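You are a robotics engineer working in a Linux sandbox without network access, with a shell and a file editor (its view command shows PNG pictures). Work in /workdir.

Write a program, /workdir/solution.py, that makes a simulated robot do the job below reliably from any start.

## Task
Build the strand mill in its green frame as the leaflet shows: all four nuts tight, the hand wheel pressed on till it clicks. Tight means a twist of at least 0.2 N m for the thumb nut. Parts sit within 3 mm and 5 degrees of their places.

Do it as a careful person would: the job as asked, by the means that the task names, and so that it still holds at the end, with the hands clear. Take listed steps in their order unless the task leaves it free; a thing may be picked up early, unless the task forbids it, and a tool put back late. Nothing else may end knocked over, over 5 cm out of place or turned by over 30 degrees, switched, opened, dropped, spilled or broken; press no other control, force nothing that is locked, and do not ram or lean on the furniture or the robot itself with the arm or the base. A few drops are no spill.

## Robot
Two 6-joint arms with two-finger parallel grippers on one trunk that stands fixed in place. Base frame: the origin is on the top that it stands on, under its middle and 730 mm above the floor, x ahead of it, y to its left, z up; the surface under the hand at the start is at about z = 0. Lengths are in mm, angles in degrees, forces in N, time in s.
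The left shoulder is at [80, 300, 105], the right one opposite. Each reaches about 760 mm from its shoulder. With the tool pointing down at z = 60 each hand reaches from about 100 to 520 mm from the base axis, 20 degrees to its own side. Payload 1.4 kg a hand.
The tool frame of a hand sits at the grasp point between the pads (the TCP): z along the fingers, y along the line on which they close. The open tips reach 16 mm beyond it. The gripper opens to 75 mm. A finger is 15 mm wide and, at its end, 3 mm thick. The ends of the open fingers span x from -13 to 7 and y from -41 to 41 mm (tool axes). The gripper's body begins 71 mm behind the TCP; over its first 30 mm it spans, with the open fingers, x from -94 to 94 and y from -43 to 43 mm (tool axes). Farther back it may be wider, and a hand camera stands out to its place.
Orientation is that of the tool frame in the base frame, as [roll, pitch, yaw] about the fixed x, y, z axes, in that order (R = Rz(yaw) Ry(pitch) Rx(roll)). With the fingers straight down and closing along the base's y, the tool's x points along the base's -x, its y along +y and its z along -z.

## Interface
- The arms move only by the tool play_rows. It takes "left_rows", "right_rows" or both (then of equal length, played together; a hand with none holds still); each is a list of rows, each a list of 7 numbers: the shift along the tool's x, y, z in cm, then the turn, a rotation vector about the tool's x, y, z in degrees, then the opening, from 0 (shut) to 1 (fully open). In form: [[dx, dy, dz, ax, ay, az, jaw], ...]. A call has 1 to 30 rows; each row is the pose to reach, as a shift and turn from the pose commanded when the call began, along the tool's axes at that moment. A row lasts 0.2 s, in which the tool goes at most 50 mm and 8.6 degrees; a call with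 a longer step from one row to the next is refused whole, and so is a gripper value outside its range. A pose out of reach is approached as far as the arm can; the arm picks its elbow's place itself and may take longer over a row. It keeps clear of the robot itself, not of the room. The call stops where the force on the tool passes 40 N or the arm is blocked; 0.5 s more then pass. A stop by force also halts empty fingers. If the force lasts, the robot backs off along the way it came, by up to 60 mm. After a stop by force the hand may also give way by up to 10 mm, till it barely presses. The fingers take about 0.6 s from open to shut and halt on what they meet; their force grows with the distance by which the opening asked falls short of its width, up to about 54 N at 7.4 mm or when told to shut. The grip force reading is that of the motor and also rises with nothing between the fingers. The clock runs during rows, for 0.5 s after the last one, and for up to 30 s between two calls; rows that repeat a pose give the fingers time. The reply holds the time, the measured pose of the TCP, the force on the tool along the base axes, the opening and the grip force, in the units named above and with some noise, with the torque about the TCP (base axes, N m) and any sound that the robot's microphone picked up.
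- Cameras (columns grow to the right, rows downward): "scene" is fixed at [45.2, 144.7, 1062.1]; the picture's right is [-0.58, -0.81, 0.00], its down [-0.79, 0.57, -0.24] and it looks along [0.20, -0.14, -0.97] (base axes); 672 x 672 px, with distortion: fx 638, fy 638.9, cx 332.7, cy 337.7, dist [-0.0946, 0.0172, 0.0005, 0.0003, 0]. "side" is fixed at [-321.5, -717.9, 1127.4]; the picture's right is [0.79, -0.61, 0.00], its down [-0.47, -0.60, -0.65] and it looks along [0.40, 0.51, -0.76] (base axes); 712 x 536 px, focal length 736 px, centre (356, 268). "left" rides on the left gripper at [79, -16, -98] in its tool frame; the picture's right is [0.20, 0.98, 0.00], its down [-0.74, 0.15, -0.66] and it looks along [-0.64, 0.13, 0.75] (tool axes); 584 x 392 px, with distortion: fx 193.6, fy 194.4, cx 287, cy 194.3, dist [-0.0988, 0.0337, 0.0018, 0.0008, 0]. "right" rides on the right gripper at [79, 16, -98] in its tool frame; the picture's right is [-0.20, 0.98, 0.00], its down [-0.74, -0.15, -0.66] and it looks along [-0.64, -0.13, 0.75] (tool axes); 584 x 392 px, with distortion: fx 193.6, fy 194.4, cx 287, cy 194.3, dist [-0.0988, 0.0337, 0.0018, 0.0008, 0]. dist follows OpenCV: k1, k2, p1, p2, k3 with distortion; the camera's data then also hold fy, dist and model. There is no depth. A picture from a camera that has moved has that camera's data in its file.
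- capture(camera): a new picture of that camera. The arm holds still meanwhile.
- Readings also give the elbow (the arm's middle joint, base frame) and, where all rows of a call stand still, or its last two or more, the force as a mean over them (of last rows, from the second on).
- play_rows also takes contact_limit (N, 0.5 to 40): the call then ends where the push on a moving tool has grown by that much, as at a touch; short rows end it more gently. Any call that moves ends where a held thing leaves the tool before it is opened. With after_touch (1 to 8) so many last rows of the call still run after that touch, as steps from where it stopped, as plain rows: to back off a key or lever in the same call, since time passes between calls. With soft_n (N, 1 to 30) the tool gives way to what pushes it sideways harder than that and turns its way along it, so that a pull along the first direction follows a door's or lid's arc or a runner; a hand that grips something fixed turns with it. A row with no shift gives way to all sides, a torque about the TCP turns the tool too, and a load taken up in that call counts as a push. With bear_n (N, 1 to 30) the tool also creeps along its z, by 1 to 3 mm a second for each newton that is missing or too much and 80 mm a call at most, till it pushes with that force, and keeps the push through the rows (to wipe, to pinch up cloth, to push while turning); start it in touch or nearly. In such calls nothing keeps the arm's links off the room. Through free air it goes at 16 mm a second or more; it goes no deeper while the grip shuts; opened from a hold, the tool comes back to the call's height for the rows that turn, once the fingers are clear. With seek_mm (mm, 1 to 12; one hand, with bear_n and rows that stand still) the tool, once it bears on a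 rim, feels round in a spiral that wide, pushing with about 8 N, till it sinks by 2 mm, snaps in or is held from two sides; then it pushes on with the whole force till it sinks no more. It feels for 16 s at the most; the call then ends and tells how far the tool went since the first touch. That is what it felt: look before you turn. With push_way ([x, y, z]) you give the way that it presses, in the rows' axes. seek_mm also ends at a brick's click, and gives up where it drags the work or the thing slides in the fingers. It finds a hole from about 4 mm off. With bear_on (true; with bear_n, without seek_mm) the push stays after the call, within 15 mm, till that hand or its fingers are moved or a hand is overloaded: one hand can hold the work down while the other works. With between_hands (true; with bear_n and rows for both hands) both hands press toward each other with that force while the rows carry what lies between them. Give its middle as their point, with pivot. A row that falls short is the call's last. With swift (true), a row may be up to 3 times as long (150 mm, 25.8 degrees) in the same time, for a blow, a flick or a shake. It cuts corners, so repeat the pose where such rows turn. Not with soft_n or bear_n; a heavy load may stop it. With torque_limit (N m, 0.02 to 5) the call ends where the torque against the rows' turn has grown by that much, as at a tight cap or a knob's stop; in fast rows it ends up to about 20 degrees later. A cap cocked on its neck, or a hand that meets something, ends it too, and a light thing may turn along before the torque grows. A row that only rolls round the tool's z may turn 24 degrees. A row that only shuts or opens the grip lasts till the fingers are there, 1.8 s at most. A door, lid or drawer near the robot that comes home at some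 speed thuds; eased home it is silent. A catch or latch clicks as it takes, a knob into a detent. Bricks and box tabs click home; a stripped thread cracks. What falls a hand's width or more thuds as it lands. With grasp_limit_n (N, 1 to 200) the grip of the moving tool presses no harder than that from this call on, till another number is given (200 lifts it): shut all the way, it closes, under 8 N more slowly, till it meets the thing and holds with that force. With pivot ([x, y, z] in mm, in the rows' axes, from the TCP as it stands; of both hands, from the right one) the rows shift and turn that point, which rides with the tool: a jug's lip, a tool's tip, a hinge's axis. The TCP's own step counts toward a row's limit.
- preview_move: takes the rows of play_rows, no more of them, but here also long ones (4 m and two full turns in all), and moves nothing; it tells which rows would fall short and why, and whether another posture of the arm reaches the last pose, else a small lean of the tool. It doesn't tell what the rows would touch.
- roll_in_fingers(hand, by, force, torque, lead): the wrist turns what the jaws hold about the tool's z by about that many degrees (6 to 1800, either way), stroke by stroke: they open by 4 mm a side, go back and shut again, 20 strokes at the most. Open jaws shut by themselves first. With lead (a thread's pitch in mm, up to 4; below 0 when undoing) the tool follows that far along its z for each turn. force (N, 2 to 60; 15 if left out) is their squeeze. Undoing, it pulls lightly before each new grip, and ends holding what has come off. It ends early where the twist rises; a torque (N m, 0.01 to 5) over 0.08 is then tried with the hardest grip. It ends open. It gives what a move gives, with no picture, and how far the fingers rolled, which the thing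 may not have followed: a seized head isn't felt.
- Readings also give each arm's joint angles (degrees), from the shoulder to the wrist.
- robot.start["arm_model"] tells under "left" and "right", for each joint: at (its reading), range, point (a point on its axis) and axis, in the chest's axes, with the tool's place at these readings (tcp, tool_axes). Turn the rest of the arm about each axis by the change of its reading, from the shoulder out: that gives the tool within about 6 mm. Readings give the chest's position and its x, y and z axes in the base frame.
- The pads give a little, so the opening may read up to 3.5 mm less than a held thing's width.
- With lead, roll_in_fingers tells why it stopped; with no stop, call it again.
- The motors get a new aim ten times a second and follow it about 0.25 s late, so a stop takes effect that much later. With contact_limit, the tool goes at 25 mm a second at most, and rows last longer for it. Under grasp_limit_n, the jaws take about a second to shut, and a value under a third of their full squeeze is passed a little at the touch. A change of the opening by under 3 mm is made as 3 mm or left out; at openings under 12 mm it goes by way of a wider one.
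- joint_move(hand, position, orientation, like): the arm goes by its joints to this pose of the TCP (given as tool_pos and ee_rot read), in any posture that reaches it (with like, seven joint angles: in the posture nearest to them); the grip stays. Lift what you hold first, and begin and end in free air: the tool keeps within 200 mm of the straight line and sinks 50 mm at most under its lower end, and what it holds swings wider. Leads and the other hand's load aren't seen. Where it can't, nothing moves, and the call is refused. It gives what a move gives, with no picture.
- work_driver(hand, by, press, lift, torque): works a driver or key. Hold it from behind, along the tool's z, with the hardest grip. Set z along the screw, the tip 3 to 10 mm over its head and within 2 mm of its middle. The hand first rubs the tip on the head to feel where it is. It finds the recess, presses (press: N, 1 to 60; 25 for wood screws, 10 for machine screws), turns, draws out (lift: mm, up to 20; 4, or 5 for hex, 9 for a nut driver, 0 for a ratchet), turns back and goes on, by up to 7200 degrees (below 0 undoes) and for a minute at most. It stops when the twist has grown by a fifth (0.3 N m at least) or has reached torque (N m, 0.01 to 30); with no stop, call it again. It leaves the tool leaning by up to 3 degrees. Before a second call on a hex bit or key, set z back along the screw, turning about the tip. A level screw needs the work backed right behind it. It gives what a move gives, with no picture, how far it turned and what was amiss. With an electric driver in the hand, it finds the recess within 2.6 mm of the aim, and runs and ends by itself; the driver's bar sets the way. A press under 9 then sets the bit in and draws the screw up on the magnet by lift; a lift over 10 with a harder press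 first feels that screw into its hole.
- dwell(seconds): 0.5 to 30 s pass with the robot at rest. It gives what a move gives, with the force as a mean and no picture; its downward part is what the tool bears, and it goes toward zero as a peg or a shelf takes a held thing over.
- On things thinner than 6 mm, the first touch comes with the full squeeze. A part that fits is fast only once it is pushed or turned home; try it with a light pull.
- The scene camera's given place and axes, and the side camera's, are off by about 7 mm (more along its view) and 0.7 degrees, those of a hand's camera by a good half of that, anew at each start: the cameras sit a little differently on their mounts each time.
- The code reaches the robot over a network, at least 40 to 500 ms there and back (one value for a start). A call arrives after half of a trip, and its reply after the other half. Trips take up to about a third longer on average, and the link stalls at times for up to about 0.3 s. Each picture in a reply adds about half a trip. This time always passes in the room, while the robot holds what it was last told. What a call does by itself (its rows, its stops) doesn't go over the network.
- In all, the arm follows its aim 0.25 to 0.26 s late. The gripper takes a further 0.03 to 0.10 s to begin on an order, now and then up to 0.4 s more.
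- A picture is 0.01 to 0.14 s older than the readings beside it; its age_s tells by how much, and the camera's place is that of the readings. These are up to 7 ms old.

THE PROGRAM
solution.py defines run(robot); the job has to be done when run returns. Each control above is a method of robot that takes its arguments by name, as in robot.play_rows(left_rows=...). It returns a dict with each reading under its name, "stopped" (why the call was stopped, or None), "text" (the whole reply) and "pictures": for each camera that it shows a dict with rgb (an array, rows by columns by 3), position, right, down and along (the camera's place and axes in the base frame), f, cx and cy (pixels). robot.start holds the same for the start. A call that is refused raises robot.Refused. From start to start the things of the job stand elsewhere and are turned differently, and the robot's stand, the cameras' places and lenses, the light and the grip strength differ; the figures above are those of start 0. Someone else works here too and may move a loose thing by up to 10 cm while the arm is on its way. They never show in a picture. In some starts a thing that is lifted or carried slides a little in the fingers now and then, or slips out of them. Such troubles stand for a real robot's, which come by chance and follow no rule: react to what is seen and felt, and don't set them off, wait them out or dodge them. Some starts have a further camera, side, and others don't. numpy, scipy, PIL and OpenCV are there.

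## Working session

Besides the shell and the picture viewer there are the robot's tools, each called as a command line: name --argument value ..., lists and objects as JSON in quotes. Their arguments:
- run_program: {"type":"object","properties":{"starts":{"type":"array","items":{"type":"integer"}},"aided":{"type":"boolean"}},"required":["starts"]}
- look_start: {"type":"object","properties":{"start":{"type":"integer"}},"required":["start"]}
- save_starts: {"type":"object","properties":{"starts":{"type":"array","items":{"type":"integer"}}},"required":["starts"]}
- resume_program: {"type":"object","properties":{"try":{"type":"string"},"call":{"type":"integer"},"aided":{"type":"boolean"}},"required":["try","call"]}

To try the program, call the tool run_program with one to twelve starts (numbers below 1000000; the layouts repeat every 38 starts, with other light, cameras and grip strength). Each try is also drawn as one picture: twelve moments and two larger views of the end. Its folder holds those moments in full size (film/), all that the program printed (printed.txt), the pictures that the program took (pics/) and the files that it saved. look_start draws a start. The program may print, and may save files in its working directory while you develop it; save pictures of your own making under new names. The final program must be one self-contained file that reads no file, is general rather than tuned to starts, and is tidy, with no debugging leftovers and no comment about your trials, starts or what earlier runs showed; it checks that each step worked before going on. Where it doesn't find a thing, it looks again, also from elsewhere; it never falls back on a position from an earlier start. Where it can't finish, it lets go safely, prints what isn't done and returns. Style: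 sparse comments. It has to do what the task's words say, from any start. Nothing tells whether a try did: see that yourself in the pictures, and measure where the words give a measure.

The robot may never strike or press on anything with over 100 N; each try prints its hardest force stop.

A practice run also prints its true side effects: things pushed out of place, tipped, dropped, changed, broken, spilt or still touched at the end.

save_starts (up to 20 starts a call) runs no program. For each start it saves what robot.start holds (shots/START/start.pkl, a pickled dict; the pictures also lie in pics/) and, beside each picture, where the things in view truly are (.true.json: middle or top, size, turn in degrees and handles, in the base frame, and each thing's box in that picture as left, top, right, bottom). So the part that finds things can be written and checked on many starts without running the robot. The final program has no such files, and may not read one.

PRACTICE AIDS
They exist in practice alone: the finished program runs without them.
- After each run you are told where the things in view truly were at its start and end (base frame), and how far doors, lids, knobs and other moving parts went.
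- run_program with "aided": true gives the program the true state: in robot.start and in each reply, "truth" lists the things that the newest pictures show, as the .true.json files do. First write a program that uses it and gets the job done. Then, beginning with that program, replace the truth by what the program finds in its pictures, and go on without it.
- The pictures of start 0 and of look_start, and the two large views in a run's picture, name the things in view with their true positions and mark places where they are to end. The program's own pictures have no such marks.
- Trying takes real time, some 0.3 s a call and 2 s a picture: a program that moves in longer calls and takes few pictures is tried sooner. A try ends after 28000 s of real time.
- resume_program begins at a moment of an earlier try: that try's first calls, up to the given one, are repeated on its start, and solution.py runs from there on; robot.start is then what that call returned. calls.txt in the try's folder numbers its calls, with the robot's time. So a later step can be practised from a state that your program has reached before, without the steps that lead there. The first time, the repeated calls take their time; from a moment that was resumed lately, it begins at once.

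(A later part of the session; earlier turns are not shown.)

```bash
cd /workdir/dev && cat plan.py && cat p4.py p1.py
```

```text
# ---------------------------------------------------------------- choosing how to take a part

LIFT = 32.0
SKEWS = twist(np.array([(0, 0, 0, a, b, c) for a, b in ((0, 0), (11, 0), (-11, 0), (0, 11), (0, -11)) for c in (0, 15, -15)], float))
TILTS = twist(np.array([(0, 0, 0, a, b, 0) for a, b in ((0, 0), (18, 0), (-18, 0), (0, 18), (0, -18))], float))


class Seat:
    """Where a part belongs. Distances count back against the way in: where the part meets the seat's mouth, where it
    is clear of the frame, from where it may slide in alone, and where it stops till it is turned or pressed."""

    def __init__(self, name, kind, T, mouth, clear, fall=0.0, stop=0.0, way=-EZ):
        self.name, self.kind, self.T, self.way = name, kind, T, way
        self.mouth, self.clear, self.fall, self.stop = mouth, clear, fall, stop
        self.part, self.done = None, False

    def out(self, T, distance):
        return shifted(T, -self.way * distance)


def seats():
    """The leaflet's steps in order, each a list of places to fill."""
    towers = (("left", TOWER_Y), ("right", -TOWER_Y))
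    return [
        [Seat(f"lower {n} brass block", BRASS, pose((0, y, 58.3)), 83, 99, 24) for n, y in towers],
        [Seat("steel roller", STEEL, pose((0, 0, 71)), 15, 86, 6)],
        [Seat(f"{n} spacer block", SPACER, pose((0, y, 86.8)), 57, 73, 12) for n, y in towers],
        [Seat("red roller", RED, pose((0, 0, 102)), 15, 56, 3)],
        [Seat(f"upper {n} brass block", BRASS, pose((0, y, 115.3), rot(OVER)), 26, 42, 9) for n, y in towers],
        [Seat(f"{n} clamp bar", BAR, pose((0, y, 132.3)), 19, 33, 6) for n, y in towers],
        [Seat(f"{m} {n} thumb nut", NUT, pose((x, y, 144.3)), 11, 27, stop=5.7)
         for m, x in (("back", STUD_X), ("front", -STUD_X)) for n, y in towers],
        [Seat("hand wheel", WHEEL, pose((0, SHAFT_END - 9.5, 71), rot((90, 0, 0))), 15, 31, stop=2, way=EY)],
        [Seat("strand guide", GUIDE, pose((POCKET_X, 0, 57)), 16, 31, 6)]]


def tightness(room):
    return np.where(room > 1.2, np.maximum(8 - room, 0) ** 2 / 7, np.inf)


def opening(width):
    return min(75.0, width + 16)


def skewed(T):
    """Poses that the fingers may take a part to be in, as it will give way to them."""
    return pose(T[:3, 3]) @ SKEWS @ pose(R=T[:3, :3])


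def tipped(kind, place, rest):
    """Poses on the table from which a part falls into a rest."""
    poses = place @ TILTS @ rest
    poses[:, 2, 3] -= carry(poses, kind.corners)[..., 2].min(1)
    return poses


class Ends:
    """The grasps of a part at one end of a move: costs by posture at once, and by room as they are asked for.
    Where the part may have several poses, the others cost so much for each degree from the first."""

    def __init__(self, arm, room, kind, poses, seat=None, held=False, among=True, price=1.0):
        self.arm, self.room, self.kind, self.seat = arm, room, kind, seat
        self.grasps, self.widths, self.extra = (inv(arm.grip)[None], [arm.width], 0) if held else (
            kind.grasps, kind.widths, kind.costs)
        poses = np.reshape(poses, (-1, 4, 4))
        self.T, self.same, self.poses = poses[0], np.tile(kind.same, (len(poses), 1, 1)), product(poses, kind.same)
        self.tools = self.poses[:, None] @ self.grasps
        self.costs, self.cramp = np.full((2, *self.tools.shape[:2]), np.inf)
        self.checked, self.falls = np.zeros(self.costs.shape, bool), np.zeros(self.costs.shape)
        usable = (self.tools[..., 2, 2] < -0.2) & among
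        if usable.any():
            self.cramp[usable] = own_room(inv(arm.foot) @ self.tools[usable])
            self.costs[usable] = self.posture_costs(self.tools[usable], self.cramp[usable])
            self.costs += np.repeat(price * norm(rotvec(inv(poses[0]) @ poses), axis=1), len(kind.same))[:, None]

    def posture_costs(self, tools, cramp):
        arm, seat = self.arm, self.seat
        costs = (np.degrees(np.arccos(np.minimum(-tools[:, 2, 2], 1))) / 28) ** 2
        if seat and seat.kind is WHEEL:
            wrist = levers(arm.solve(tools, rough=True), seat.way @ arm.foot[:3, :3])[:, 3:]
            costs = costs / 4 + (norm(wrist, axis=1) / 0.06) ** 2
        costs += 8 * ramp(tools[:, 2, 0], 0.1, 0.7) + np.where(cramp > 2, 14 * ramp(cramp, 40, 0), np.inf) + arm.qualms(tools)
        way, marks = (seat.way, (0, seat.mouth + 4, seat.clear)) if seat else (-EZ, (0, LIFT))
        return costs + np.max([posture_cost(arm.solve(shifted(tools, -way * d), rough=True)) for d in marks], 0)

    def check(self, k, g):
        T, width, seat = self.tools[k, g], self.widths[g], self.seat
        self.checked[k, g] = True
        if not seat:
            tools = np.array([shifted(T, EZ * z) for z in (1.5, 15, LIFT)])
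            self.costs[k, g] += tightness(self.room.clearance(self.arm, tools, opening(width) - 4, enough=1.2).min())
            self.costs[k, g] += 20 * ramp(self.room.distance(SIGHT_LINE, tools).min(), 4, -1)
            if self.costs[k, g] < np.inf and self.cramp[k, g] < 40 and not self.arm.may_reach(shifted(T, -3 * EZ)):
                self.costs[self.cramp < self.cramp[k, g] + 1] += 3
                self.costs[k, g] = np.inf
            return
        heights = np.r_[np.arange(0, seat.fall + 1, 3), np.linspace(seat.fall, seat.clear, 5)[1:]]
        tools = np.array([seat.out(T, d) for d in heights])
        enough = np.where(heights >= seat.fall, 1.2, -np.inf)
        rooms = np.minimum.accumulate(self.room.clearance(self.arm, tools, width + 6, enough=enough)[::-1])[::-1]
        costs = (tightness(rooms) + heights / 3)[heights <= seat.fall]
        self.costs[k, g] += costs.min()
        self.falls[k, g] = heights[costs.argmin()]


class Move:
    """The cheapest grasp that suits both ends. grasp is the hand's pose in the part, T the part's at the far end,
    and rest the part's once it is let go."""

    def __init__(self, part=None, pick=None, put=None, budget=np.inf):
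        self.cost, self.part = np.inf, part
        ends = [end for end in (put, pick) if end]
        while ends:
            total = sum(end.costs.min(0) for end in ends) + put.extra
            g = total.argmin()
            if not total[g] < budget:
                break
            ways = [end.costs[:, g].argmin() for end in ends]
            unchecked = [(end, k) for end, k in zip(ends, ways) if not end.checked[k, g]]
            if unchecked:
                unchecked[0][0].check(unchecked[0][1], g)
                continue
            same = pick.same[ways[1]] if pick else np.eye(4)
            self.cost, self.arm, self.seat, self.width = total[g], put.arm, put.seat, put.widths[g]
            self.grip, self.T, self.fall = inv(same @ put.grasps[g]), put.poses[ways[0]] @ inv(same), put.falls[ways[0], g]
            self.rest = put.T @ put.same[ways[0]] @ inv(same)
            self.grasp = inv(part.T) @ pick.tools[ways[1], g] if pick else None
            break

    def __lt__(self, other):
        return self.cost < other.cost


class Planner(Bench):
    def stations(self, part, arms, count=4):
        """Free places on the table that suit these arms."""
        spots = carry(self.arms[0].origin @ inv(self.arms[0].base), np.mgrid[130:431:25, -400:401:25, 12:13].reshape(3, -1).T)
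        items = [(FRAME, np.eye(4))] + self.things([part]) + self.robot_items(parked=True)
        items += [(LEAFLET, self.leaflet)] * (self.leaflet is not None)
        free = np.min([hull(solids).distance(carry(inv(T), spots)[:, None], 200) for solids, T in items], 0)
        free -= min(45, norm(part.kind.corners, axis=1).max())
        cost = np.where(free > 14, (np.maximum(70 - free, 0) / 25) ** 2, np.inf) + 6 * ramp(norm(spots, axis=1), 190, 110)
        cost += sum(((norm(spots[:, :2] - arm.foot[:2, 3], axis=1) - 290) / 70) ** 2 for arm in arms)
        chosen = []
        for k in np.argsort(cost)[:np.isfinite(cost).sum()]:
            if len(chosen) < count and all(norm(spots[k] - p) > 60 for p in chosen):
                chosen.append(spots[k])
        return chosen

    def direct(self, parts, empty, arms):
        """The best move of one of the parts straight into one of the empty seats."""
        best = Move()
        for part, arm in itertools.product(parts, arms):
            room = self.room(arm, [part])
            pick = None if arm.part else Ends(arm, room, part.kind, part.T)
            for seat in empty:
                best = min(best, Move(part, pick, Ends(arm, room, part.kind, seat.T, seat, not pick), best.cost))
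        return best

    def relay(self, part, empty, budget=np.inf, onward=True, skew=False):
        """The best move to a place on the table from which the part can go on to a seat, or else lies a better way up."""
        kind, best = part.kind, Move()
        rooms = {arm: self.room(arm, [part]) for arm in self.arms}
        picks = {arm: None for arm in self.arms if arm.part} or {
            arm: Ends(arm, rooms[arm], kind, skewed(part.T) if skew else part.T) for arm in self.arms}
        puts = {arm: [Ends(arm, rooms[arm], kind, seat.T, seat) for seat in empty] for arm in self.arms if onward}
        pairs = itertools.product(picks, self.arms) if onward else zip(picks, picks)
        routes = [(first, second, spot) for first, second in pairs for spot in self.stations(part, {first, second})]
        wanted = empty[0].T if kind is BRASS and empty else kind.rests[0]
        extras = [kind.turnover(rest, part.T if onward or not empty else wanted) / 4 for rest in kind.rests]
        for extra, rest in sorted(zip(extras, kind.rests), key=lambda pair: pair[0]):
            options = []
            for (first, second, spot), yaw in itertools.product(routes, kind.yaws(rest, 30)):
                pick, poses = picks[first], tipped(kind, flat(*spot[:2], 0, yaw), rest)
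                if extra + 6 > min(budget, best.cost) or rooms[first].distance(kind.solids, shifted(poses[:1], EZ * 10), False)[0] < 9:
                    continue
                taking = pick.costs.min(0) if pick else 0.0
                down = Ends(first, rooms[first], kind, poses if kind.turnover(rest, part.T) > 25 else poses[0],
                            held=not pick, among=np.isfinite(taking), price=0.25)
                bound = (taking + down.costs.min(0) + down.extra).min()
                if bound + extra < min(budget, best.cost):
                    up = Ends(second, rooms[second], kind, poses[0]) if onward else None
                    later = min((up.costs.min(0) + put.costs.min(0) + up.extra).min() for put in puts[second]) if onward else 0
                    options.append((bound + later + extra, later + extra, pick, down, up))
            for bound, later, pick, down, up in sorted(options, key=lambda option: option[0]):
                if not bound < min(budget, best.cost) - 2:
                    break
                move = Move(part, pick, down, min(budget, best.cost) - later)
                move.cost += extra
                if onward and move.cost < np.inf:
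                    move.cost += min(Move(part, up, put, min(budget, best.cost) - move.cost) for put in puts[up.arm]).cost
                best = min(best, move)
        return best

    def plan(self, parts, empty):
        best = self.direct(parts, empty, [arm for arm in self.arms if arm.part] or self.arms)
        for limit, onward, skew in ((24, True, False), (70, True, True), (999, False, True)):
            for part in parts:
                if best.cost > limit:
                    move = self.relay(part, empty, best.cost - 12, onward, skew)
                    move.cost += 12
                    best = min(best, move)
        return best
"""tumbled parts: p4.py layouts..."""
exec(open('p1.py').read().split("if __name__")[0])
rng=np.random.default_rng(int(sys.argv[1]))
for n in map(int,sys.argv[2:]):
  for si in (0,2,4,5,6,7,8):
    kind=seats()[si][0].kind
    for k,rest in enumerate(kind.rests):
        b=fake(n)
        for step in b.steps[:si]:
            for s in step:
                p=[p for p in b.parts if p.state=='loose' and p.kind is s.kind]
                if p:p[0].T,p[0].state,s.part=s.T,'placed',p[0]
        part=[p for p in b.parts if p.state=='loose' and p.kind is kind]
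        if not part:continue
        part=part[0];empty=b.steps[si][1:] or b.steps[si]
        if kind.turnover(rest,empty[0].T if kind is BRASS else kind.rests[0])<5 and kind is not GUIDE:continue
        room=Room([(s,T,0) for s,T in [(FRAME,np.eye(4)),(LEAFLET,b.leaflet)]+b.things([part])+b.robot_items(parked=True)],-9)
        while True:
            part.T=flat(rng.uniform(-200,130),rng.uniform(-260,260),0,rng.uniform(0,360))@rest
            if room.distance(kind.solids,part.T[None])[0]>3:break
        o=[];t=time.time();at=part.T[:2,3].round()
        for _ in range(5):
            m=b.plan([part],empty)
            if m.cost==np.inf and b.squeeze<6:b.squeeze+=3;o.append('sq');continue
            if m.cost==np.inf:o.append('----');break
            b.squeeze=0
            o.append('%s%.0f'%(m.arm.name[0].upper(),m.cost)+('' if m.seat else '>%d%s'%(np.argmin([kind.turnover(m.rest,r) for r in kind.rests]),'' if np.allclose(m.T,m.rest) else 't')))
            part.T=m.rest
            if m.seat:break
        print(n,kind.name[:6],si,'rest',k,at,*o,'%.0fs'%(time.time()-t),flush=True)
exec(open('/workdir/dev/lib.py').read())
import f2,io,contextlib
class FakeRobot:
    def preview_move(s,**k):return {'text':''}
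KN={'brass':BRASS,'spacer':SPACER,'steel':STEEL,'red':RED,'clamp':BAR,'nut':NUT,'wheel':WHEEL,'guide':GUIDE}
def truthM(th):
    g=[t for t in th if 'guide' in t['name']][0]
    return flat(*g['centre'][:2],0,g['yaw']+90)@flat(0,320)
def true_parts(th,Mt):
    out=[]
    for x in th:
        k=[v for n,v in KN.items() if n in x['name']]
        if not k:continue
        k=k[0];c=carry(inv(Mt),np.array(x['centre']));yaw=x['yaw']+90-heading(Mt)
        if k in(STEEL,RED):T=pose((c[0],335,25))
        elif k is WHEEL:T=flat(c[0],c[1],25)
        else:T=flat(*c,yaw)@pose(R=rot(OVER if x['tilt']>120 else UPRIGHT))
        out.append(Part(k,T))
    return out
def fake(n):
    r=FakeRobot();r.start=pickle.load(open(f'../shots/{n}/start.pkl','rb'))
    with contextlib.redirect_stdout(io.StringIO()):b=Job(r)
    th=f2.truth(n);Mt=truthM(th);b.margin=0
    for a in b.arms:a.origin=inv(Mt)@a.base;a.q=a.parked
    b.parts=true_parts(th,Mt);b.leaflet=f2.R[n][2] if n!=6 else flat(160,0)
    b.holders={HOLDERS[0]:flat(-50,335),HOLDERS[1]:flat(0,-320),HOLDERS[2]:flat(30,-185)}
    return b
if __name__=='__main__':
  for n in map(int,sys.argv[1:]) if sys.argv[1:] else f2.R:
    b=fake(n);o=[];t=time.time()
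    for step in b.steps:
        for _ in range(10):
            empty=[s for s in step if not s.part]
            if not empty:break
            parts=[p for p in b.parts if p.state=='loose' and p.kind is step[0].kind]
            if not parts:o.append('none');break
            m=b.plan(parts,empty)
            if m.cost==np.inf:o.append(step[0].kind.name[:3]+':----');break
            o.append('%s%s:%s%.0f'%('' if m.seat else '>',m.part.kind.name[:3],m.arm.name[0].upper(),m.cost)+('/%d'%m.fall if m.fall else ''))
            m.part.T=m.rest
            if m.seat:m.seat.part=m.part;m.part.state='placed'
    print(n,*o,'%.0fs'%(time.time()-t),flush=True)
```

```bash
cd /workdir/dev && cat job.py
```

```text
# ---------------------------------------------------------------- taking a part and setting it in

TIGHT, NUT_OPENING = 0.2, 38.0


class Handler(Planner):
    def locate(self, arm, part, shot, reach=14):
        """Fits a loose part near where it is thought to be."""
        solids, view = part.kind.solids, inv(shot.T)
        if part.holder:
            self.locate_holder(arm, part.holder, shot, reach)
        others = arm.in_view() + self.around(shot, [part])
        start = None if part.holder or part.kind.paint == "steel" else cover(shot, solids, view @ part.T, reach)[2]
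        doubt = table_doubt(part.T, *(2, 2) * bool(part.holder), loose=6 * part.askew)
        before = arm.tool  #D
        fit = arm.sight(shot, solids, part.T, others, (4, 3, 2, 2), doubt, start, 0.17 if part.kind.paint == "steel" else 0.3)
        print('  locate %s %.2f a%.2f n%.0f s%.1f' % (part.kind.name, fit.score, fit.agree, fit.count, fit.surprise), fit.good, self.robot.n, untwist(inv(part.T) @ fit.place)[[0, 1, 5]], untwist(inv(before) @ arm.tool))  #D
        NOTE('locate', shot, fit)  #D
        if fit.good:
            part.T = fit.place
        return fit.good

    def locate_holder(self, arm, holder, shot, reach):
        T, parts = self.holders[holder], [p for p in self.parts if p.holder is holder]
        solids = holder.solids + [s for p in parts for s in placed(p.kind.solids, inv(T) @ p.T)]
        start = cover(shot, solids, inv(shot.T) @ T, reach)[2] if reach > 14 else None
        fit = arm.sight(shot, solids, T, arm.in_view(), (7, 5, 3, 2, 2), table_doubt(T, reach / 4, 1, 0), start, 0.25)
        print('  holder %.2f a%.2f n%.0f s%.1f' % (fit.score, fit.agree, fit.count, fit.surprise), fit.good, untwist(inv(T) @ fit.place)[[0, 1, 5]])  #D
        NOTE('holder', shot, fit)  #D
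        if fit.good:
            self.holders[holder] = fit.place
            for part in parts:
                part.T = fit.place @ inv(T) @ part.T

    def recognise(self, part, shots, fits):
        """Makes out what a loose part is and how it lies; fits are those of the earlier shots."""
        shot, point = shots[-1], part.T[:3, 3]
        new = self.make_out(shot, part.kind, point, 22, part.astray, [part])
        if not part.astray and not (new and new[0].score > (0.2 if part.kind.paint == "steel" else 0.5)):
            part.astray = True
            new = self.make_out(shot, part.kind, point, 22, True, [part])
        same = settle_on(shot, part.kind.solids, part.T, (8, 6, 4, 3, 2), self.around(shot, [part]), ASKEW if part.askew else 1.0)
        for fit in new[:4] + [weigh(shot, same, part.kind, 1.1 if part.sure else 0.6)]:
            fit.tried = {shot: fit}
            fits.append(fit)
        for fit, other in itertools.product(fits, shots):
            if other not in fit.tried:
                again = settle_on(other, fit.kind.solids, fit.place, (4, 3, 2), self.around(other, [part]), ASKEW if fit.askew else 1.0)
                fit.tried[other] = weigh(other, again, fit.kind, fit.odds * (max(fit.kind.apart(fit.place, again.place)) < 12))
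        fits.sort(key=lambda fit: -sum(f.merit for f in fit.tried.values()))
        print('  recognise', self.robot.n, [(f.kind.name[:5] + '*' * f.askew, ' '.join('%.2f/%.0f' % (g.score, g.merit) for g in f.tried.values()), '%.1f' % f.place[2, 2]) for f in fits[:3]])  #D
        if not any(plausible(f, True) or f.score > 0.35 for f in fits[0].tried.values()):
            return False
        best = fits[0].tried[shot]
        part.kind, part.T, part.askew = best.kind, best.place, best.askew
        self.parts = [p for p in self.parts if p is part or p.state != "loose" or norm(p.T[:3, 3] - part.T[:3, 3]) > 15]
        return len(shots) > part.astray

    def inspect(self, arm, part):
        """Looks at a part and its neighbours from near by; a part that is not there is forgotten."""
        shots, fits = [], []
        for shot in self.views(arm, part.T[:3, 3], 190, 3):
            shots.append(shot)
            if (part.holder or self.recognise(part, shots, fits)) and self.locate(arm, part, shot, 25 if part.holder else 4):
                part.seen_by, part.sure = arm, True
                self.lost_at = self.lost_at if self.missing() or not part.astray else None
                return self.review(shot)
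        self.forget(part)
        if not part.sure:
            self.mirages.append(part.T[:3, 3])
        for shot in shots:
            self.review(shot)

    def see_grip(self, arm, shot, slid=False):
        """Fits the held part; a free fit is believed only where it is clearly the better one."""
        solids, T = arm.part.kind.solids, inv(arm.lens) @ arm.grip
        others = arm.in_view(False) + self.around(shot)
        axes = adjoint(inv(arm.grip))
        fit, moved, turned = (Fit(shot, [(solids, T)] + others, 0, axes @ np.diag(doubt), reaches) for doubt, reaches in (
            ((1, 0.2, 1, 0.2, 0.3, 0.2), (3, 2, 2)), ((5, 0.3, 5, 0.3, 0.5, 0.3), (9, 6, 4, 3, 2, 2)),
            ((5, 0.3, 5, 0.6, 6, 0.6), (9, 6, 4, 3, 2, 2))))
        free = turned if turned.count > 1.12 * moved.count else moved
        print('  grip %.2f n%.0f s%.1f' % (fit.score, fit.count, fit.surprise), self.robot.n, untwist(arm.lens @ fit.T @ inv(arm.grip)), 'free %.2f n%.0f' % (free.score, free.count), untwist(arm.lens @ free.T @ inv(arm.grip)))  #D
        if free.count > 1.3 * fit.count + 5 or slid and free.count > fit.count:
            fit = free
            say('slid', arm.part.kind.name, self.robot.n, untwist(arm.lens @ free.T @ inv(arm.grip)))  #D
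        NOTE('grip', shot, fit)  #D
        arm.grip = arm.lens @ fit.T
        return fit.score > 0.25

    def pick(self, move):
        arm, part = move.arm, move.part
        part.seen_by, arm.trying = None, part.T @ move.grasp
        self.use(arm)
        self.travel(arm, shifted(part.T @ move.grasp, EZ * LIFT), opening(move.width))
        for height, within, reach in ((LIFT, 0, 14), (20, 1.5, 5), (0, 1.0, 3)):
            if within and norm(arm.reach(shifted(part.T @ move.grasp, EZ * height), within)[:3]) > 4:
                raise Trouble(f"the {arm.name} hand does not get to the {part.kind.name}")
            if not self.locate(arm, part, self.hide(arm.look(), arm), reach):
                raise Trouble(f"the {part.kind.name} is not where it was")
        arm.set_jaw(0, 3, grasp_limit_n=200)
        print('  gap', arm.gap, move.width, arm.reply[arm.name + '_finger_force'])  #D
        if not -4.5 < arm.gap - move.width < 2:
            part.astray = not part.holder
            raise Trouble(f"the fingers did not get hold of the {part.kind.name}")
        grip = inv(arm.tool) @ part.T
        across = move.grip[1, :3]
        skew = np.degrees(np.cross(grip[:3, :3] @ across, EY))
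        arm.grip = pose((grip[0, 3], move.grip[1, 3], grip[2, 3]), rot(skew) @ grip[:3, :3])
        arm.part, arm.width, arm.trying = part, move.width, None
        part.state, part.holder, part.astray, part.askew = "held", None, False, False
        arm.slide(shifted(arm.tool, EZ * LIFT))
        self.see_grip(arm, arm.look(), norm(skew) > 6)

    def let_go(self, arm, width, state):
        part = arm.part
        arm.set_jaw(min(75, width), 3)
        part.T, part.state, arm.part, arm.trying = arm.tool @ arm.grip, state, None, None

    def set_down(self, move):
        arm, part = move.arm, move.part
        self.travel(arm, shifted(move.T, EZ * LIFT) @ inv(arm.grip))
        self.see_grip(arm, arm.look())
        arm.reach(shifted(move.T, EZ * 8) @ inv(arm.grip), 1.5)
        for height in range(3, -14, -2):
            arm.slide(shifted(move.T, EZ * height) @ inv(arm.grip), 4)
            if (arm.tool @ arm.grip)[2, 3] - move.T[2, 3] - height > 2.5:
                break
        arm.slide(shifted(move.T, EZ * (height + 1.5)) @ inv(arm.grip), 4)
        say('set down', part.kind.name, move.T[:2, 3], height, self.robot.n)  #D
        self.let_go(arm, arm.width + 4, "loose")
        arm.set_jaw(opening(arm.width))
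        part.T, part.astray = move.rest, part.kind.turnover(move.rest, part.kind.rests[0]) > 5 or not np.allclose(move.T, move.rest)
        arm.slide(shifted(arm.tool, EZ * LIFT))

    def hover(self, move, height, within):
        """Holds the part so far out from its seat, and looks at both, till they are in line."""
        arm, goal = move.arm, move.seat.out(move.T, height)
        for _ in range(4):
            miss = arm.reach(goal @ inv(arm.grip), within)
            shot = self.hide(arm.look(), arm)
            seen = self.sight_frame(arm, shot), self.see_grip(arm, shot)
            if not all(seen): say('unsure over', move.seat.name, seen, self.robot.n)  #D
            off = untwist(inv(goal) @ arm.tool @ arm.grip)
            print('  hover', height, miss, '->', untwist(pose(-goal[:3, 3]) @ arm.tool @ arm.grip @ inv(goal) @ pose(goal[:3, 3])))  #D
            if np.abs(off).max() < 2.5 * within:
                return
            if norm(off[3:]) > 4 and self.with_grip(move).cost == np.inf:
                raise Trouble(f"the {arm.part.kind.name} has slid too far in the fingers")

    def with_grip(self, move):
        """The rest of a move, given how the part lies in the hand."""
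        arm = move.arm
        return Move(move.part, None, Ends(arm, self.room(arm), move.part.kind, move.T, move.seat, True))

    def press(self, arm, seat, T, height, pace=4):
        """Asks for the held part to come so near its seat; gives how far it trails."""
        goal = seat.out(T, height)
        arm.slide(goal @ inv(arm.grip), pace)
        lag = goal[:3, 3] - (arm.tool @ arm.grip)[:3, 3]
        print('  press %.1f' % height, 'lag', lag, 'force', arm.force, self.robot.n)  #D
        return lag

    def feel_in(self, arm, seat, T):
        """Pecks at the seat's mouth, always at the likeliest place left, till the part goes in; gives the seat as felt."""
        spots = np.mgrid[-5:5.1:0.5, -5:5.1:0.5].reshape(2, -1).T @ (EX, np.cross(seat.way, EX))
        chance, offset, lead = np.exp(-(norm(spots, axis=1) / 2.2) ** 2), np.zeros(3), np.zeros(3)
        for _ in range(18):
            path = []
            for height in seat.mouth - np.arange(-1, 12, 2.5):
                lag = self.press(arm, seat, shifted(T, offset + lead), height)
                behind = lag @ seat.way
                met = offset + lead - lag + seat.way * behind
                if seat.mouth - height - behind > (3.3 if seat.kind is NUT else 6):
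                    return shifted(T, met)
                path = [met] if behind < 1.2 else path + [met]
                if behind < 1.2 and height > seat.mouth - 2:
                    lead = np.clip(lead + 0.8 * (offset - met), -3, 3)
                if behind > 2.5 and height < seat.mouth:
                    break
            chance *= 1 - 0.9 * np.exp(-(norm(spots[:, None] - np.array(path), axis=2).min(1) / 1.2) ** 2)
            chance *= 1 - 0.3 * np.exp(-norm(spots - offset, axis=1) ** 2)
            say('peck', seat.name, offset[[0, 1 + (seat.kind is WHEEL)]], met[[0, 1 + (seat.kind is WHEEL)]], '%.1f' % (height + behind - seat.mouth), self.robot.n)  #D
            offset = spots[chance.argmax()]
            arm.slide(seat.out(shifted(T, offset + lead), seat.mouth + 5) @ inv(arm.grip), 8)
        raise Trouble(f"the {seat.name} does not go in")

    def approach(self, move):
        """Brings the part to its seat and into the mouth; gives the seat as felt."""
        arm, seat = move.arm, move.seat
        arm.trying = move.T @ inv(arm.grip)
        self.travel(arm, seat.out(move.T, seat.clear) @ inv(arm.grip), way=seat.way)
        self.hover(move, seat.clear, 1.5)
        if seat.clear > seat.mouth + 30:
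            self.hover(move, seat.clear - 10, 1.0)
        self.hover(move, seat.mouth + 5, 0.7)
        arm.sounds.clear()
        felt = self.feel_in(arm, seat, move.T)
        print(seat.name, arm.name, 'felt', felt[:3, 3] - move.T[:3, 3], self.robot.n)  #D
        return felt

    def leave_in(self, move, width, distance):
        """Lets go of a part in its seat and draws the hand back."""
        arm, seat = move.arm, move.seat
        self.let_go(arm, width, "placed")
        seat.part, move.part.T = move.part, seat.out(move.T, seat.stop)
        arm.slide(seat.out(arm.tool, distance))

    def insert(self, move):
        arm, seat = move.arm, move.seat
        felt, low = self.approach(move), move.fall or -2
        for height in np.linspace(seat.mouth - 10, low, int(np.ceil((seat.mouth - 10 - low) / 8)) + 1)[1:]:
            behind = self.press(arm, seat, felt, height, 8) @ seat.way
            if behind > 4.5:
                break
        if behind > 3:
            self.press(arm, seat, felt, height + behind - 1)
            if height + behind > seat.fall + 6:
                raise Trouble(f"the {seat.name} jams on its way in")
        self.leave_in(move, arm.width + 6, seat.clear - max(low, 0))
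        self.confirm(arm, seat)
        seat.done = True

    def confirm(self, arm, seat):
        """Makes sure, from where the hand is or else from other sides, that the part is where it should be by now."""
        part = seat.part
        for shot in itertools.chain([self.hide(arm.look(), arm)], self.views(arm, part.T[:3, 3], 190, 2)):
            self.sight_frame(arm, shot)
            doubt = adjoint(pose(R=part.T[:3, :3].T)) @ np.diag([*(0.5 + 3 * np.abs(seat.way)), 0.5, 0.5, 0.5])
            scene = [(part.kind.solids, inv(shot.T) @ part.T)] + arm.in_view() + self.around(shot, [part])
            fit = Fit(shot, scene, 0, doubt, (5, 3, 2, 2))
            off = (shot.T @ fit.T)[:3, 3] - part.T[:3, 3]
            print('  check', seat.name, '%.2f a%.2f n%.0f' % (fit.score, fit.agree, fit.count), off, self.robot.n)  #D
            NOTE('check', shot, fit)  #D
            if fit.score > 0.25 and fit.count > 10 and -3 < off @ seat.way < 4 + seat.stop:
                return
            say('doubt', seat.name, '%.2f n%.0f' % (fit.score, fit.count), off, self.robot.n)  #D
        seat.part, part.state, part.astray, part.askew = None, "loose", True, True
        raise Trouble(f"the {seat.name} is not in its place")

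    # ------------------------------------------------------------ the nuts

    def stroke(self, arm, seat):
        """The longest clockwise turn of the hand round a stud, as a row of poses."""
        room, centre = self.room(arm, [seat.part]), seat.T[:3, 3] + EZ * 5
        bearing = np.degrees(np.arctan2(*(centre - arm.foot[:3, 3])[1::-1]))
        options = []
        for forward in range(0, 46, 5):
            tools = np.array([pose(centre, lean(bearing + swing, forward)) @ pose(EZ * (PAD - TIP))
                              for swing in np.arange(120, -121, -7.5)])
            fine = leeway(arm.solve(tools, rough=True)) > 9
            for z in (0, 20):
                fine &= room.clearance(arm, shifted(tools, EZ * z), NUT_OPENING) > 1.5
            for good, run in itertools.groupby(range(len(tools)), fine.__getitem__):
                run = list(run)
                spare = max(0, len(run) - 19) // 2
                if good:
                    options.append((min(len(run), 19) - forward / 8, tools[run[spare:spare + 19]]))
        return max(options, key=lambda option: option[0], default=(0, []))[1]

    def tighten(self, seat):
        """Runs a nut down its stud, stroke by stroke, till the wrist feels well over the twist asked for."""
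        arm, tools = max(((arm, self.stroke(arm, seat)) for arm in self.arms),
                         key=lambda option: len(option[1]) + 6 * (not option[0].is_parked()))
        if len(tools) < 5:
            raise Trouble(f"there is no room to turn the {seat.name}")
        self.use(arm)
        print('stroke', seat.name, arm.name, len(tools), 'lean %.0f' % np.degrees(np.arccos(-tools[0][2, 2])))  #D
        self.travel(arm, shifted(tools[0], EZ * 20), NUT_OPENING)
        self.confirm(arm, seat)
        self.travel(arm, shifted(tools[0], EZ * 20), NUT_OPENING)
        arm.reach(tools[0], 1.0)
        idle, twists, snug = [0.0], [0.0], False
        for count in range(9 * 48 // (len(tools) - 1)):
            arm.set_jaw(0, grasp_limit_n=32)
            if not 21 < arm.gap < 28:
                raise Trouble(f"the fingers missed the {seat.name}")
            qs, at = arm.solve(shifted(tools, -EZ)) + arm.trim, 0
            if not snug:
                snug = arm.follow(qs, torque_limit=0.2) or arm.torque[2] - np.median(idle) > 0.2
                at = norm(qs - arm.q, axis=1).argmin()
                idle += [arm.torque[2]] * (not snug)
                print('  stroke', count, at, arm.gap, arm.force, arm.torque, (arm.tool @ pose(EZ * 10))[:3, 3] - seat.T[:3, 3], self.robot.n)  #D
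            while snug and at + 1 < len(qs):
                at += 1
                arm.follow(qs[at:at + 1])
                twists.append(arm.torque[2] - np.median(idle))
                print('  twist', at, arm.gap, arm.force, arm.torque, (arm.tool @ pose(EZ * 10))[:3, 3] - seat.T[:3, 3], self.robot.n)  #D
                if min(twists[-2:]) > 2 * TIGHT:
                    print('tight after', count, 'strokes', np.array(twists[-5:]), 'idle %.2f' % np.median(idle), self.robot.n)  #D
                    arm.set_jaw(NUT_OPENING)
                    arm.slide(shifted(arm.tool, EZ * 30))
                    seat.part.T = seat.T
                    self.confirm(arm, seat)
                    seat.done = True
                    return
            snug = snug and (twists[-1] > 0.15 or len(twists) < 4)
            if count == 0:
                self.sight_frame(arm, self.hide(arm.look(), arm))
            arm.set_jaw(NUT_OPENING)
            arm.follow(arm.solve(tools[at::-1]) + arm.trim)
        raise Trouble(f"the {seat.name} does not get tight")

    def set_nut(self, move):
        felt = self.approach(move)
        for height in (3.5, 5.5):
            self.press(move.arm, move.seat, felt, height)
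        self.leave_in(move, NUT_OPENING, 20)

    # ------------------------------------------------------------ the wheel

    def press_on(self, move):
        """Slides the wheel on, then pushes along the shaft, harder and harder, till it clicks."""
        arm, seat = move.arm, move.seat

        def clicked():
            return any("snap" in sound or "click" in sound for sound in arm.sounds)

        felt = self.approach(move)
        for height in range(4, -9, -2):
            if self.press(arm, seat, felt, height) @ seat.way > 2.5 or clicked():
                break
        q = arm.solve(shifted(arm.tool, seat.way))
        for push in np.arange(3, 36, 2.5):
            if clicked() or norm(arm.force) > 35:
                break
            arm.follow([q + arm.trim + levers(q, seat.way @ arm.foot[:3, :3]) * push / STIFFNESS], 6)
            print('  push', push, arm.force, arm.torque, (arm.tool @ arm.grip)[:3, 3] - move.T[:3, 3], arm.sounds, self.robot.n)  #D
        print('wheel', arm.sounds, arm.force, 'push', push, (arm.tool @ arm.grip)[:3, 3] - move.T[:3, 3])  #D
        arm.follow([arm.q + arm.trim], 6)
        if not clicked():
            raise Trouble("the hand wheel does not click")
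        self.leave_in(move, opening(arm.width), seat.clear)
        seat.part.T, seat.done = move.T, True


# ---------------------------------------------------------------- the job

class Job(Handler):
    def __init__(self, robot):
        super().__init__(robot)
        self.steps, self.sought = seats(), None

    def loose(self):
        return [p for p in self.parts if p.state == "loose" and p.kind is self.empty[0].kind]

    def look_for_parts(self):
        kind = self.empty[0].kind
        if self.missing() and self.sought != (self.missing(), kind in self.missing()) or not self.loose():
            self.search(kind)
            self.sought = self.missing(), kind in self.missing()
        if not self.loose():
            self.fallen.add(kind)
            self.mirages, self.lost_at = [], None
            raise Trouble(f"no {kind.name} is to be seen")

    def adopt(self, part):
        """Counts a part that has dropped into its seat as set in."""
        for seat in self.empty:
            T = seat.out(seat.T, seat.stop)
            distance, angle = part.kind.apart(part.T, T)
            if seat.kind is part.kind is not WHEEL and distance < 4.5 and angle < 12:
                part.T, part.state, seat.part = T, "placed", part
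                say('adopted', seat.name, distance, angle)  #D

    def fetch(self):
        """Takes one step toward holding a part for an empty seat; gives the move once it is held."""
        self.look_for_parts()
        for part in self.parts:
            if part.state == "loose" and part.astray and not part.seen_by:
                self.inspect(self.nearest_arm(part.T[:3, 3]), part)
                return self.adopt(part) if part.seen_by else None
        move = self.plan(self.loose(), self.empty)
        seen = [p for p in self.loose() if p.seen_by]
        if seen and move.part not in seen:
            other = self.plan(seen, self.empty)
            move = other if other.cost < move.cost + 6 else move
        if move.cost == np.inf:
            self.squeeze = min(self.squeeze + 3, 6)
            for part in self.loose():
                part.seen_by, part.astray = None, not part.holder
            raise Trouble(f"there is no way to take a {self.empty[0].kind.name}")
        print('plan', move.part.kind.name, move.part.T[:3, 3], move.arm.name, move.seat and move.seat.name, '%.0f' % move.cost, move.fall)  #D
        if move.part.seen_by is not move.arm:
            return self.inspect(move.arm, move.part)
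        self.pick(move)
        self.squeeze = 0.0
        return self.with_grip(move)

    def advance(self, step):
        """Does the next thing that a step of the leaflet needs."""
        self.empty = [seat for seat in step if not seat.part]
        for seat in step:
            if seat.part and not seat.done:
                if seat.kind is NUT:
                    return self.tighten(seat)
                self.confirm(self.nearest_arm(seat.T[:3, 3]), seat)
                seat.done = True
                return
        move = None if self.held() else self.fetch()
        if not self.held():
            return
        if move is None:
            move = self.relay(self.held(), self.empty)
        if move.cost == np.inf:
            move = self.plan([self.held()], self.empty)
        if move.cost == np.inf:
            raise Trouble("there is no way to put down what the hand holds")
        if move.seat:
            {NUT: self.set_nut, WHEEL: self.press_on}.get(move.part.kind, self.insert)(move)
        else:
            self.set_down(move)

    def held(self):
        return next((arm.part for arm in self.arms if arm.part), None)

    def recover(self):
        """Frees the hands after a trouble, and notes what was lost or did not work."""
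        for arm in self.arms:
            if arm.part and not arm.holds():
                arm.part.T = arm.tool @ arm.grip
                self.forget(arm.part)
                arm.part = self.sought = None
            elif arm.trying is not None:
                arm.snags.append(arm.trying)
            arm.trying = None
            if not arm.part and arm.jaw == 0 and arm.gap > 2:
                arm.set_jaw(min(75, arm.gap + 12))
            arm.back_out()

    def build(self):
        for step in self.steps:
            troubles, shaken = 0, False
            for _ in range(60):
                if all(seat.done for seat in step):
                    break
                try:
                    if shaken:
                        self.recover()
                    shaken = False
                    self.advance(step)
                except Trouble as trouble:
                    say('TROUBLE', self.robot.n, str(trouble)[:90])  #D
                    troubles, shaken = troubles + 1, True
                    if troubles > 10:
                        raise trouble
                if not shaken and not self.held():  #D
                    mark(self, 'done')  #D
            else:
                raise Trouble(f"the {step[0].kind.name} takes too many tries")

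    def stand_down(self):
        """Puts down what a hand holds and folds the arms away."""
        for _ in range(3):
            with contextlib.suppress(Trouble):
                self.recover()
                if self.held():
                    move = self.relay(self.held(), [], onward=False)
                    if move.cost < np.inf:
                        self.set_down(move)
                return self.use(None)


def run(robot):
    job = Job(robot)
    try:
        job.survey()
        job.build()
    except Trouble as trouble:
        print("Gave up:", trouble)
    job.stand_down()
    undone = [seat.name for step in job.steps for seat in step if not seat.done]
    print("Not done: " + ", ".join(undone) if undone else "The strand mill is built.")
```

```bash
cd /workdir/dev && cat room.py arm.py
```

```text
# ---------------------------------------------------------------- keeping clear

class Hull:
    """Convex solids as planes, corners and points along their edges."""

    def __init__(self, solids, spacing=8):
        self.planes = [np.c_[s.normals, -s.offsets].astype(np.float32) for s in solids]
        self.corners = np.vstack([s.points for s in solids])
        self.lo, self.hi = self.corners.min(0), self.corners.max(0)
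        self.wires = {fine: wire(solids, spacing * (1 if fine else 2.5)) for fine in (False, True)}

    def distance(self, points, horizon):
        """For each set of points, how near it comes."""
        flatted = points.reshape(-1, 3)
        near = np.flatnonzero(((flatted > self.lo - horizon) & (flatted < self.hi + horizon)).all(1))
        out = np.full(len(flatted), horizon, np.float32)
        if len(near):
            lifted = np.vstack([flatted[near].T, np.ones(len(near))]).astype(np.float32)
            out[near] = np.minimum(np.min([(planes @ lifted).max(0) for planes in self.planes], 0), horizon)
        return out.reshape(points.shape[:-1]).min(-1)


# The wall behind the table, what hangs on it, and the neighbouring tables' things.
BEYOND = [[box((385, 600), pm(900), (0, 700))], [box((60, 600), pm(900), (560, 700))]] + [
    [box(pm(600), (s * 740, s * 900), (0, 240))] for s in (-1, 1)]
HULLS = {}


def hull(solids):
    if id(solids) not in HULLS:
        HULLS[id(solids)] = solids, Hull(solids, 4 if solids in FINGERS.values() else 20 if solids in LIMBS else 8)
    return HULLS[id(solids)][1]


class Room:
    """The table and a list of (solids, pose, room to leave) as obstacles."""
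    HORIZON = 24

    def __init__(self, items, floor=0.0):
        self.floor = floor
        self.items = [(hull(solids), inv(T), pad) for solids, T, pad in items]
        corners = [carry(T, hull(solids).corners) for solids, T, _ in items]
        self.corners = corners
        self.lo = np.array([c.min(0) - pad for c, (_, _, pad) in zip(corners, items)])
        self.hi = np.array([c.max(0) + pad for c, (_, _, pad) in zip(corners, items)])

    def distance(self, solids, poses, fine=True, want=0):
        """How much room, over what it wants, a body has in each pose."""
        body, horizon = hull(solids), self.HORIZON + want
        cloud = carry(poses, body.wires[fine])
        out = np.minimum(cloud[..., 2].min(1) - self.floor, horizon)
        lo, hi = cloud.min(1)[:, None] - horizon, cloud.max(1)[:, None] + horizon
        near = ((self.lo < hi) & (self.hi > lo)).all(2)
        for k in np.flatnonzero(near.any(0)):
            (other, into, pad), rows = self.items[k], near[:, k]
            out[rows] = np.min([out[rows], other.distance(carry(into, cloud[rows]), horizon + pad) - pad,
                                body.distance(carry(inv(poses[rows]), self.corners[k]), horizon + pad) - pad], 0)
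        return out - want

    def clearance(self, arm, tools, gap, held=None, fine=True, enough=-np.inf):
        """The room that the arm has at each tool pose; held is (solids, pose in the tool)."""
        tools = np.reshape(tools, (-1, 4, 4))
        links = arm.foot @ chain(joints(inv(arm.foot) @ tools))
        bodies = [(PALM, tools, 3), (WRIST, tools, 6)]
        bodies += [(FINGERS[side], tools @ pose(EY * side * gap / 2), 0) for side in (-1, 1)]
        bodies += [(LIMBS[k], links[:, k], 10) for k in (3, 2)] + ([(held[0], tools @ held[1], 0)] if held else [])
        room = np.full(len(tools), float(self.HORIZON))
        for solids, poses, want in bodies:
            room = np.minimum(room, self.distance(solids, poses, fine, want))
            if np.any(room < enough):
                return room
        return np.minimum(room, own_room(inv(arm.foot) @ tools))


def own_room(tools):
    """How far the palm and the camera stay from the arm's own shoulder; the poses are given from its foot."""
    p = carry(tools, np.array([(-44, 0, -83), (85, 0, -105.0)]))
    p[..., 2] = np.maximum(p[..., 2] - 150, 0)
    return (norm(p, axis=-1) - (136, 52)).min(-1)

# ---------------------------------------------------------------- one arm

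class Trouble(Exception):
    """A step did not go as it should."""


class Arm:
    """Moves an arm in the mill's axes, and learns from its pictures how the hand differs from its readings."""

    # Doubt in: the foot, the hand on its flange, what is left over nearby; per joint offset, sag, gain and play.
    DOUBT = np.array([(16, 16, 6, 0.8, 0.8, 1.5), (1.5, 1.5, 1.5, 0.4, 0.4, 0.7), (0.5, 0.5, 0.5, 0.15, 0.15, 0.15),
                      (1, 2, 2, 2, 2, 2), (0, 0.25, 0.3, 0.4, 1.5, 0), (0.2, 1, 0.4, 0.4, 1, 0.2),
                      (0.04, 0.02, 0.02, 0.02, 0.04, 0.02)], float).ravel()
    USUAL = np.array([0, 10, 0, -30, 0, 0.0])

    def __init__(self, robot, name):
        self.robot, self.name, self.side = robot, name, 1 if name == "left" else -1
        x, y, _ = np.add(robot.start["arm_model"][name]["point"][0], robot.start["chest position"])
        self.base = self.origin = flat(x, y)
        self.x, self.P = np.zeros(42), np.diag(self.DOUBT ** 2)
        self.x[[36, 40]] = -0.07
        self.q, self.play, self.trim = None, np.zeros(6), np.zeros(6)
        self.part = self.grip = self.width = self.refuge = self.trying = None
        self.sounds, self.snags = [], []
        self.parked = np.array([62.0 * self.side, -35, 0, -14, 0, 0])
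        self.note(robot.start)
        self.aim, self.jaw = self.read, self.gap
        shot = Shot(robot.start["pictures"][name])
        self.lens = self.listed_lens = inv(self.read) @ shot.T
        self.find_fingers(shot)

    def find_fingers(self, shot):
        T = inv(self.lens)
        scene = [(placed(FINGERS[-1][:3], pose(-EY * self.gap / 2)) + placed(FINGERS[1][:3], pose(EY * self.gap / 2)), T),
                 ([box((-94, 4), pm(60), (-101, -60), "finger")], T)]
        fit = Fit(shot, scene, 0, adjoint(self.listed_lens) @ spread(4, 0.4), (16, 10, 6, 4, 3, 2, 2), inv(self.listed_lens))
        print(self.name, 'fingers %.2f' % fit.score, inv(fit.T)[:3, 3] - self.listed_lens[:3, 3])  #D
        if fit.score > 0.3:
            self.lens = inv(fit.T)

    def note(self, reply):
        self.reply, self.gap = reply, reply[self.name + "_finger_gap"]
        self.force = np.array(reply.get(self.name + "_mean force", reply[self.name + "_ft_force"]), float)
        self.sounds += [reply["heard"]] if reply.get("heard") else []
        self.torque = np.array(reply[self.name + "_wrist_torque"], float)
        turned = Rotation.from_euler("xyz", reply[self.name + "_ee_rot"], degrees=True).as_matrix()
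        self.moved_to(pose(reply[self.name + "_tool_pos"], turned))

    def moved_to(self, read):
        q = joints(inv(self.base) @ read)
        if self.q is not None:
            step = q - self.q
            self.play = np.clip(self.play + np.sign(step) * np.maximum(np.abs(step) - 0.06, 0) / 0.08, -1, 1)
            keep = np.ones(42)
            keep[12:18] = np.exp(-norm(step) / 25)
            self.x *= keep
            self.P = self.P * np.outer(keep, keep) + np.diag((1 - keep ** 2) * self.DOUBT ** 2)
        self.read, self.q = read, q

    def bend(self, q, x):
        """What to add to read joint angles."""
        offset, sag, gain, play = np.moveaxis(x[..., 18:].reshape(*x.shape[:-1], 4, 6), -2, 0)
        torque = gravity(q, self.part.kind.mass if self.part else 0) - (0, 8, 5.5, 0.3, 0, 0)
        return offset + sag * torque + gain * np.radians(q - self.USUAL) + play * self.play

    def tool_for(self, x):
        return self.origin @ twist(x[..., :6]) @ chain(self.q + self.bend(self.q, x))[..., 6, :, :] @ twist(
            x[..., 6:12] + x[..., 12:18])

    @property
    def tool(self):
        return self.tool_for(self.x)

    @property
    def foot(self):
        return self.origin @ twist(self.x[:6])

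    def solve(self, tools, rough=False):
        """The readings at which the hand would truly be in these poses."""
        true = joints(inv(self.foot) @ tools @ inv(twist(self.x[6:12] + self.x[12:18])))
        if rough:
            return true - self.x[18:24] - self.x[30:36] * np.radians(true - self.USUAL)
        return true - self.bend(true - self.bend(true, self.x), self.x)

    def body(self, parked=False):
        links = self.foot @ chain(self.parked if parked else joints(inv(self.foot) @ self.tool))
        return [(LIMBS[k], links[k]) for k in range(5)] + hand_scene(links[6], self.gap) + [(WRIST, links[6])]

    def run(self, qs, jaws=None, **options):
        """Plays one row for each set of joint angles."""
        jaws = np.full(len(qs), self.jaw) if jaws is None else jaws
        poses = self.base @ chain(np.clip(qs, LOWEST - (0, 20, 10, 0, 0, 0) + 0.3, HIGHEST - 0.3))[:, 6]
        for k in range(0, len(poses), 30):
            steps = untwist(inv(self.aim) @ poses[k:k + 30]) * (0.1, 0.1, 0.1, 1, 1, 1)
            rows = np.c_[steps, np.clip(np.array(jaws[k:k + 30]) / 75, 0, 1)]
            try:
                self.note(self.robot.play_rows(**{self.name + "_rows": rows.tolist()}, **options))
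            except self.robot.Refused as refusal:
                raise Trouble(f"the {self.name} arm refused a move: {refusal}") from refusal
            self.aim, self.jaw = poses[k:k + 30][-1], jaws[k:k + 30][-1]
            stopped = self.reply["stopped"]
            if stopped:
                self.aim, self.trim = self.read, np.zeros(6)
                if "torque_limit" in options and "torque" in stopped:
                    return True
                raise Trouble(f"the {self.name} arm {stopped}")
            if np.abs(steps).max() > 0.01 and any("out of reach" in key for key in self.reply):
                self.aim_here()
                raise Trouble(f"the {self.name} arm fell short")
            if self.part and self.jaw == 0 and not self.holds():
                raise Trouble(f"the {self.part.kind.name} slipped out")
        return False

    def aim_here(self):
        """Makes the pose where the hand is the commanded one."""
        self.aim, self.trim = self.read, np.zeros(6)
        position, orientation, like = (self.reply[f"{self.name}_{key}"] for key in ("tool_pos", "ee_rot", "joint angles"))
        with contextlib.suppress(self.robot.Refused):
            self.note(self.robot.joint_move(hand=self.name, position=position, orientation=orientation, like=like))

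    def follow(self, qs, pace=42, **options):
        """Goes along a line of joint angles at so many mm a row, and more gently near its ends."""
        qs = np.vstack([joints(inv(self.base) @ self.aim), qs])
        qs = np.vstack([np.linspace(a, b, int(np.abs(b - a).max()) + 2)[1:] for a, b in zip(qs, qs[1:])])
        tools = chain(np.vstack([joints(inv(self.base) @ self.aim), qs]))[:, 6]
        steps = untwist(inv(tools[:-1]) @ tools[1:])
        length, angle = norm(steps[:, :3], axis=1), norm(steps[:, 3:], axis=1)
        gone = np.cumsum(length + angle)
        speed = np.minimum(pace, 6 + 0.7 * np.minimum(gone, gone[-1] - gone))
        clock = np.r_[0, np.cumsum(np.maximum(length / speed, angle / np.minimum(8, speed / 2)) + 1e-6)]
        ticks = np.linspace(0, clock[-1], int(clock[-1]) + 2)[1:]
        qs = np.vstack([joints(inv(self.base) @ self.aim), qs])
        rows = np.column_stack([np.interp(ticks, clock, column) for column in qs.T])
        return self.run(np.vstack([rows, rows[-1]]), **options)

    def slide(self, goal, pace=20, **options):
        """Moves the hand straight to a pose."""
        start = self.tool
        step = untwist(inv(start) @ goal)
        shares = np.linspace(0, 1, int(norm(step) / 8) + 2)[1:, None]
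        return self.follow(self.solve(start @ twist(step * shares)) + self.trim, pace, **options)

    def reach(self, goal, within=1.0, tries=4, pace=20):
        """Slides to a pose and makes up for what the joints lack."""
        for k in range(tries):
            self.slide(goal, pace)
            miss = untwist(inv(goal) @ self.tool)
            if max(norm(miss[:3]), norm(miss[3:]) * 0.7) < within or k == tries - 1:
                return miss
            self.trim = np.clip(self.trim + 0.7 * (self.solve(goal) - self.q), -3, 3)

    def set_jaw(self, gap, rows=2, **options):
        return self.run(np.tile(joints(inv(self.base) @ self.aim), (rows, 1)), np.full(rows, float(gap)), **options)

    def may_reach(self, tool):
        """Asks the robot whether its own body is in the way of a pose."""
        q = self.solve(tool)
        poses = self.base @ chain(np.array([(self.q[0], -10, 20, -25, 0, 0), (q[0], -10, 40, -35, 0, q[5]), q]))[:, 6]
        rows = np.c_[untwist(inv(self.aim) @ poses) * (0.1, 0.1, 0.1, 1, 1, 1), np.full(3, self.jaw / 75)]
        return "row 3" not in self.robot.preview_move(**{self.name + "_rows": rows.tolist()})["text"]

    def qualms(self, tools):
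        """A cost for poses near those that have given trouble."""
        return sum(12 * (norm(tools[..., :3, 3] - snag[:3, 3], axis=-1) < 25)
                   * ramp((tools[..., :3, :3] * snag[:3, :3]).sum((-1, -2)), 2.7, 3) for snag in self.snags)

    def is_parked(self):
        return np.abs(self.q - self.parked).max() < 10

    def holds(self):
        return self.gap > min(self.width - 4.5, self.width / 2)

    def back_out(self):
        """Draws the hand back, the way it went in, to where it last was free."""
        if self.refuge:
            point, way = self.refuge
            depth = (self.tool[:3, 3] - point) @ way
            if depth > 2:
                self.slide(shifted(self.tool, -way * depth), 10)

    def look(self):
        shot = Shot(self.robot.capture(camera=self.name)["pictures"][self.name])
        self.moved_to(shot.T @ inv(self.listed_lens))
        shot.T = self.tool @ self.lens
        return shot

    def in_view(self, held=True):
        """What of the hand, and in it, the camera sees."""
        T = inv(self.lens)
        return hand_scene(T, self.gap) + ([(self.part.kind.solids, T @ self.grip)] if self.part and held else [])

    def sight(self, shot, solids, T, others, reaches, free=np.zeros((6, 1)), start=None, least=0.3):
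        """Fits a thing, free to have the given twists, and learns from it; the fit gets the thing's pose."""
        def seen(x, at):
            return inv(self.tool_for(x) @ self.lens) @ at

        expected = seen(self.x, T)
        H = untwist(inv(expected) @ seen(self.x + 0.01 * np.eye(42), T)).T / 0.01
        noise = spread(0.25, 0.08) ** 2
        S = H @ self.P @ H.T + free @ free.T + noise
        fit = Fit(shot, [(solids, expected if start is None else start)] + list(others), 0,
                  np.linalg.cholesky(S), reaches, expected)
        fit.place = shot.T @ fit.T
        fit.good = fit.score > (least / 2.5 if fit.agree > 0.6 else least) and fit.count > 12 and fit.surprise < 9
        if fit.good:
            pull, x = np.zeros(6), self.x
            for _ in range(3):
                fit.place = T @ twist(free @ free.T @ pull)
                pull += np.linalg.solve(S, untwist(inv(seen(x, fit.place)) @ fit.T) - noise @ pull)
                x = self.x + self.P @ H.T @ pull
            info = fit.info * min(1, 80 / fit.count)
            gain = self.P @ H.T
            self.x, self.P = x, self.P - gain @ info @ inv(np.eye(6) + S @ info) @ gain.T
            self.P = (self.P + self.P.T) / 2
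            shot.T = self.tool @ self.lens
        return fit
```

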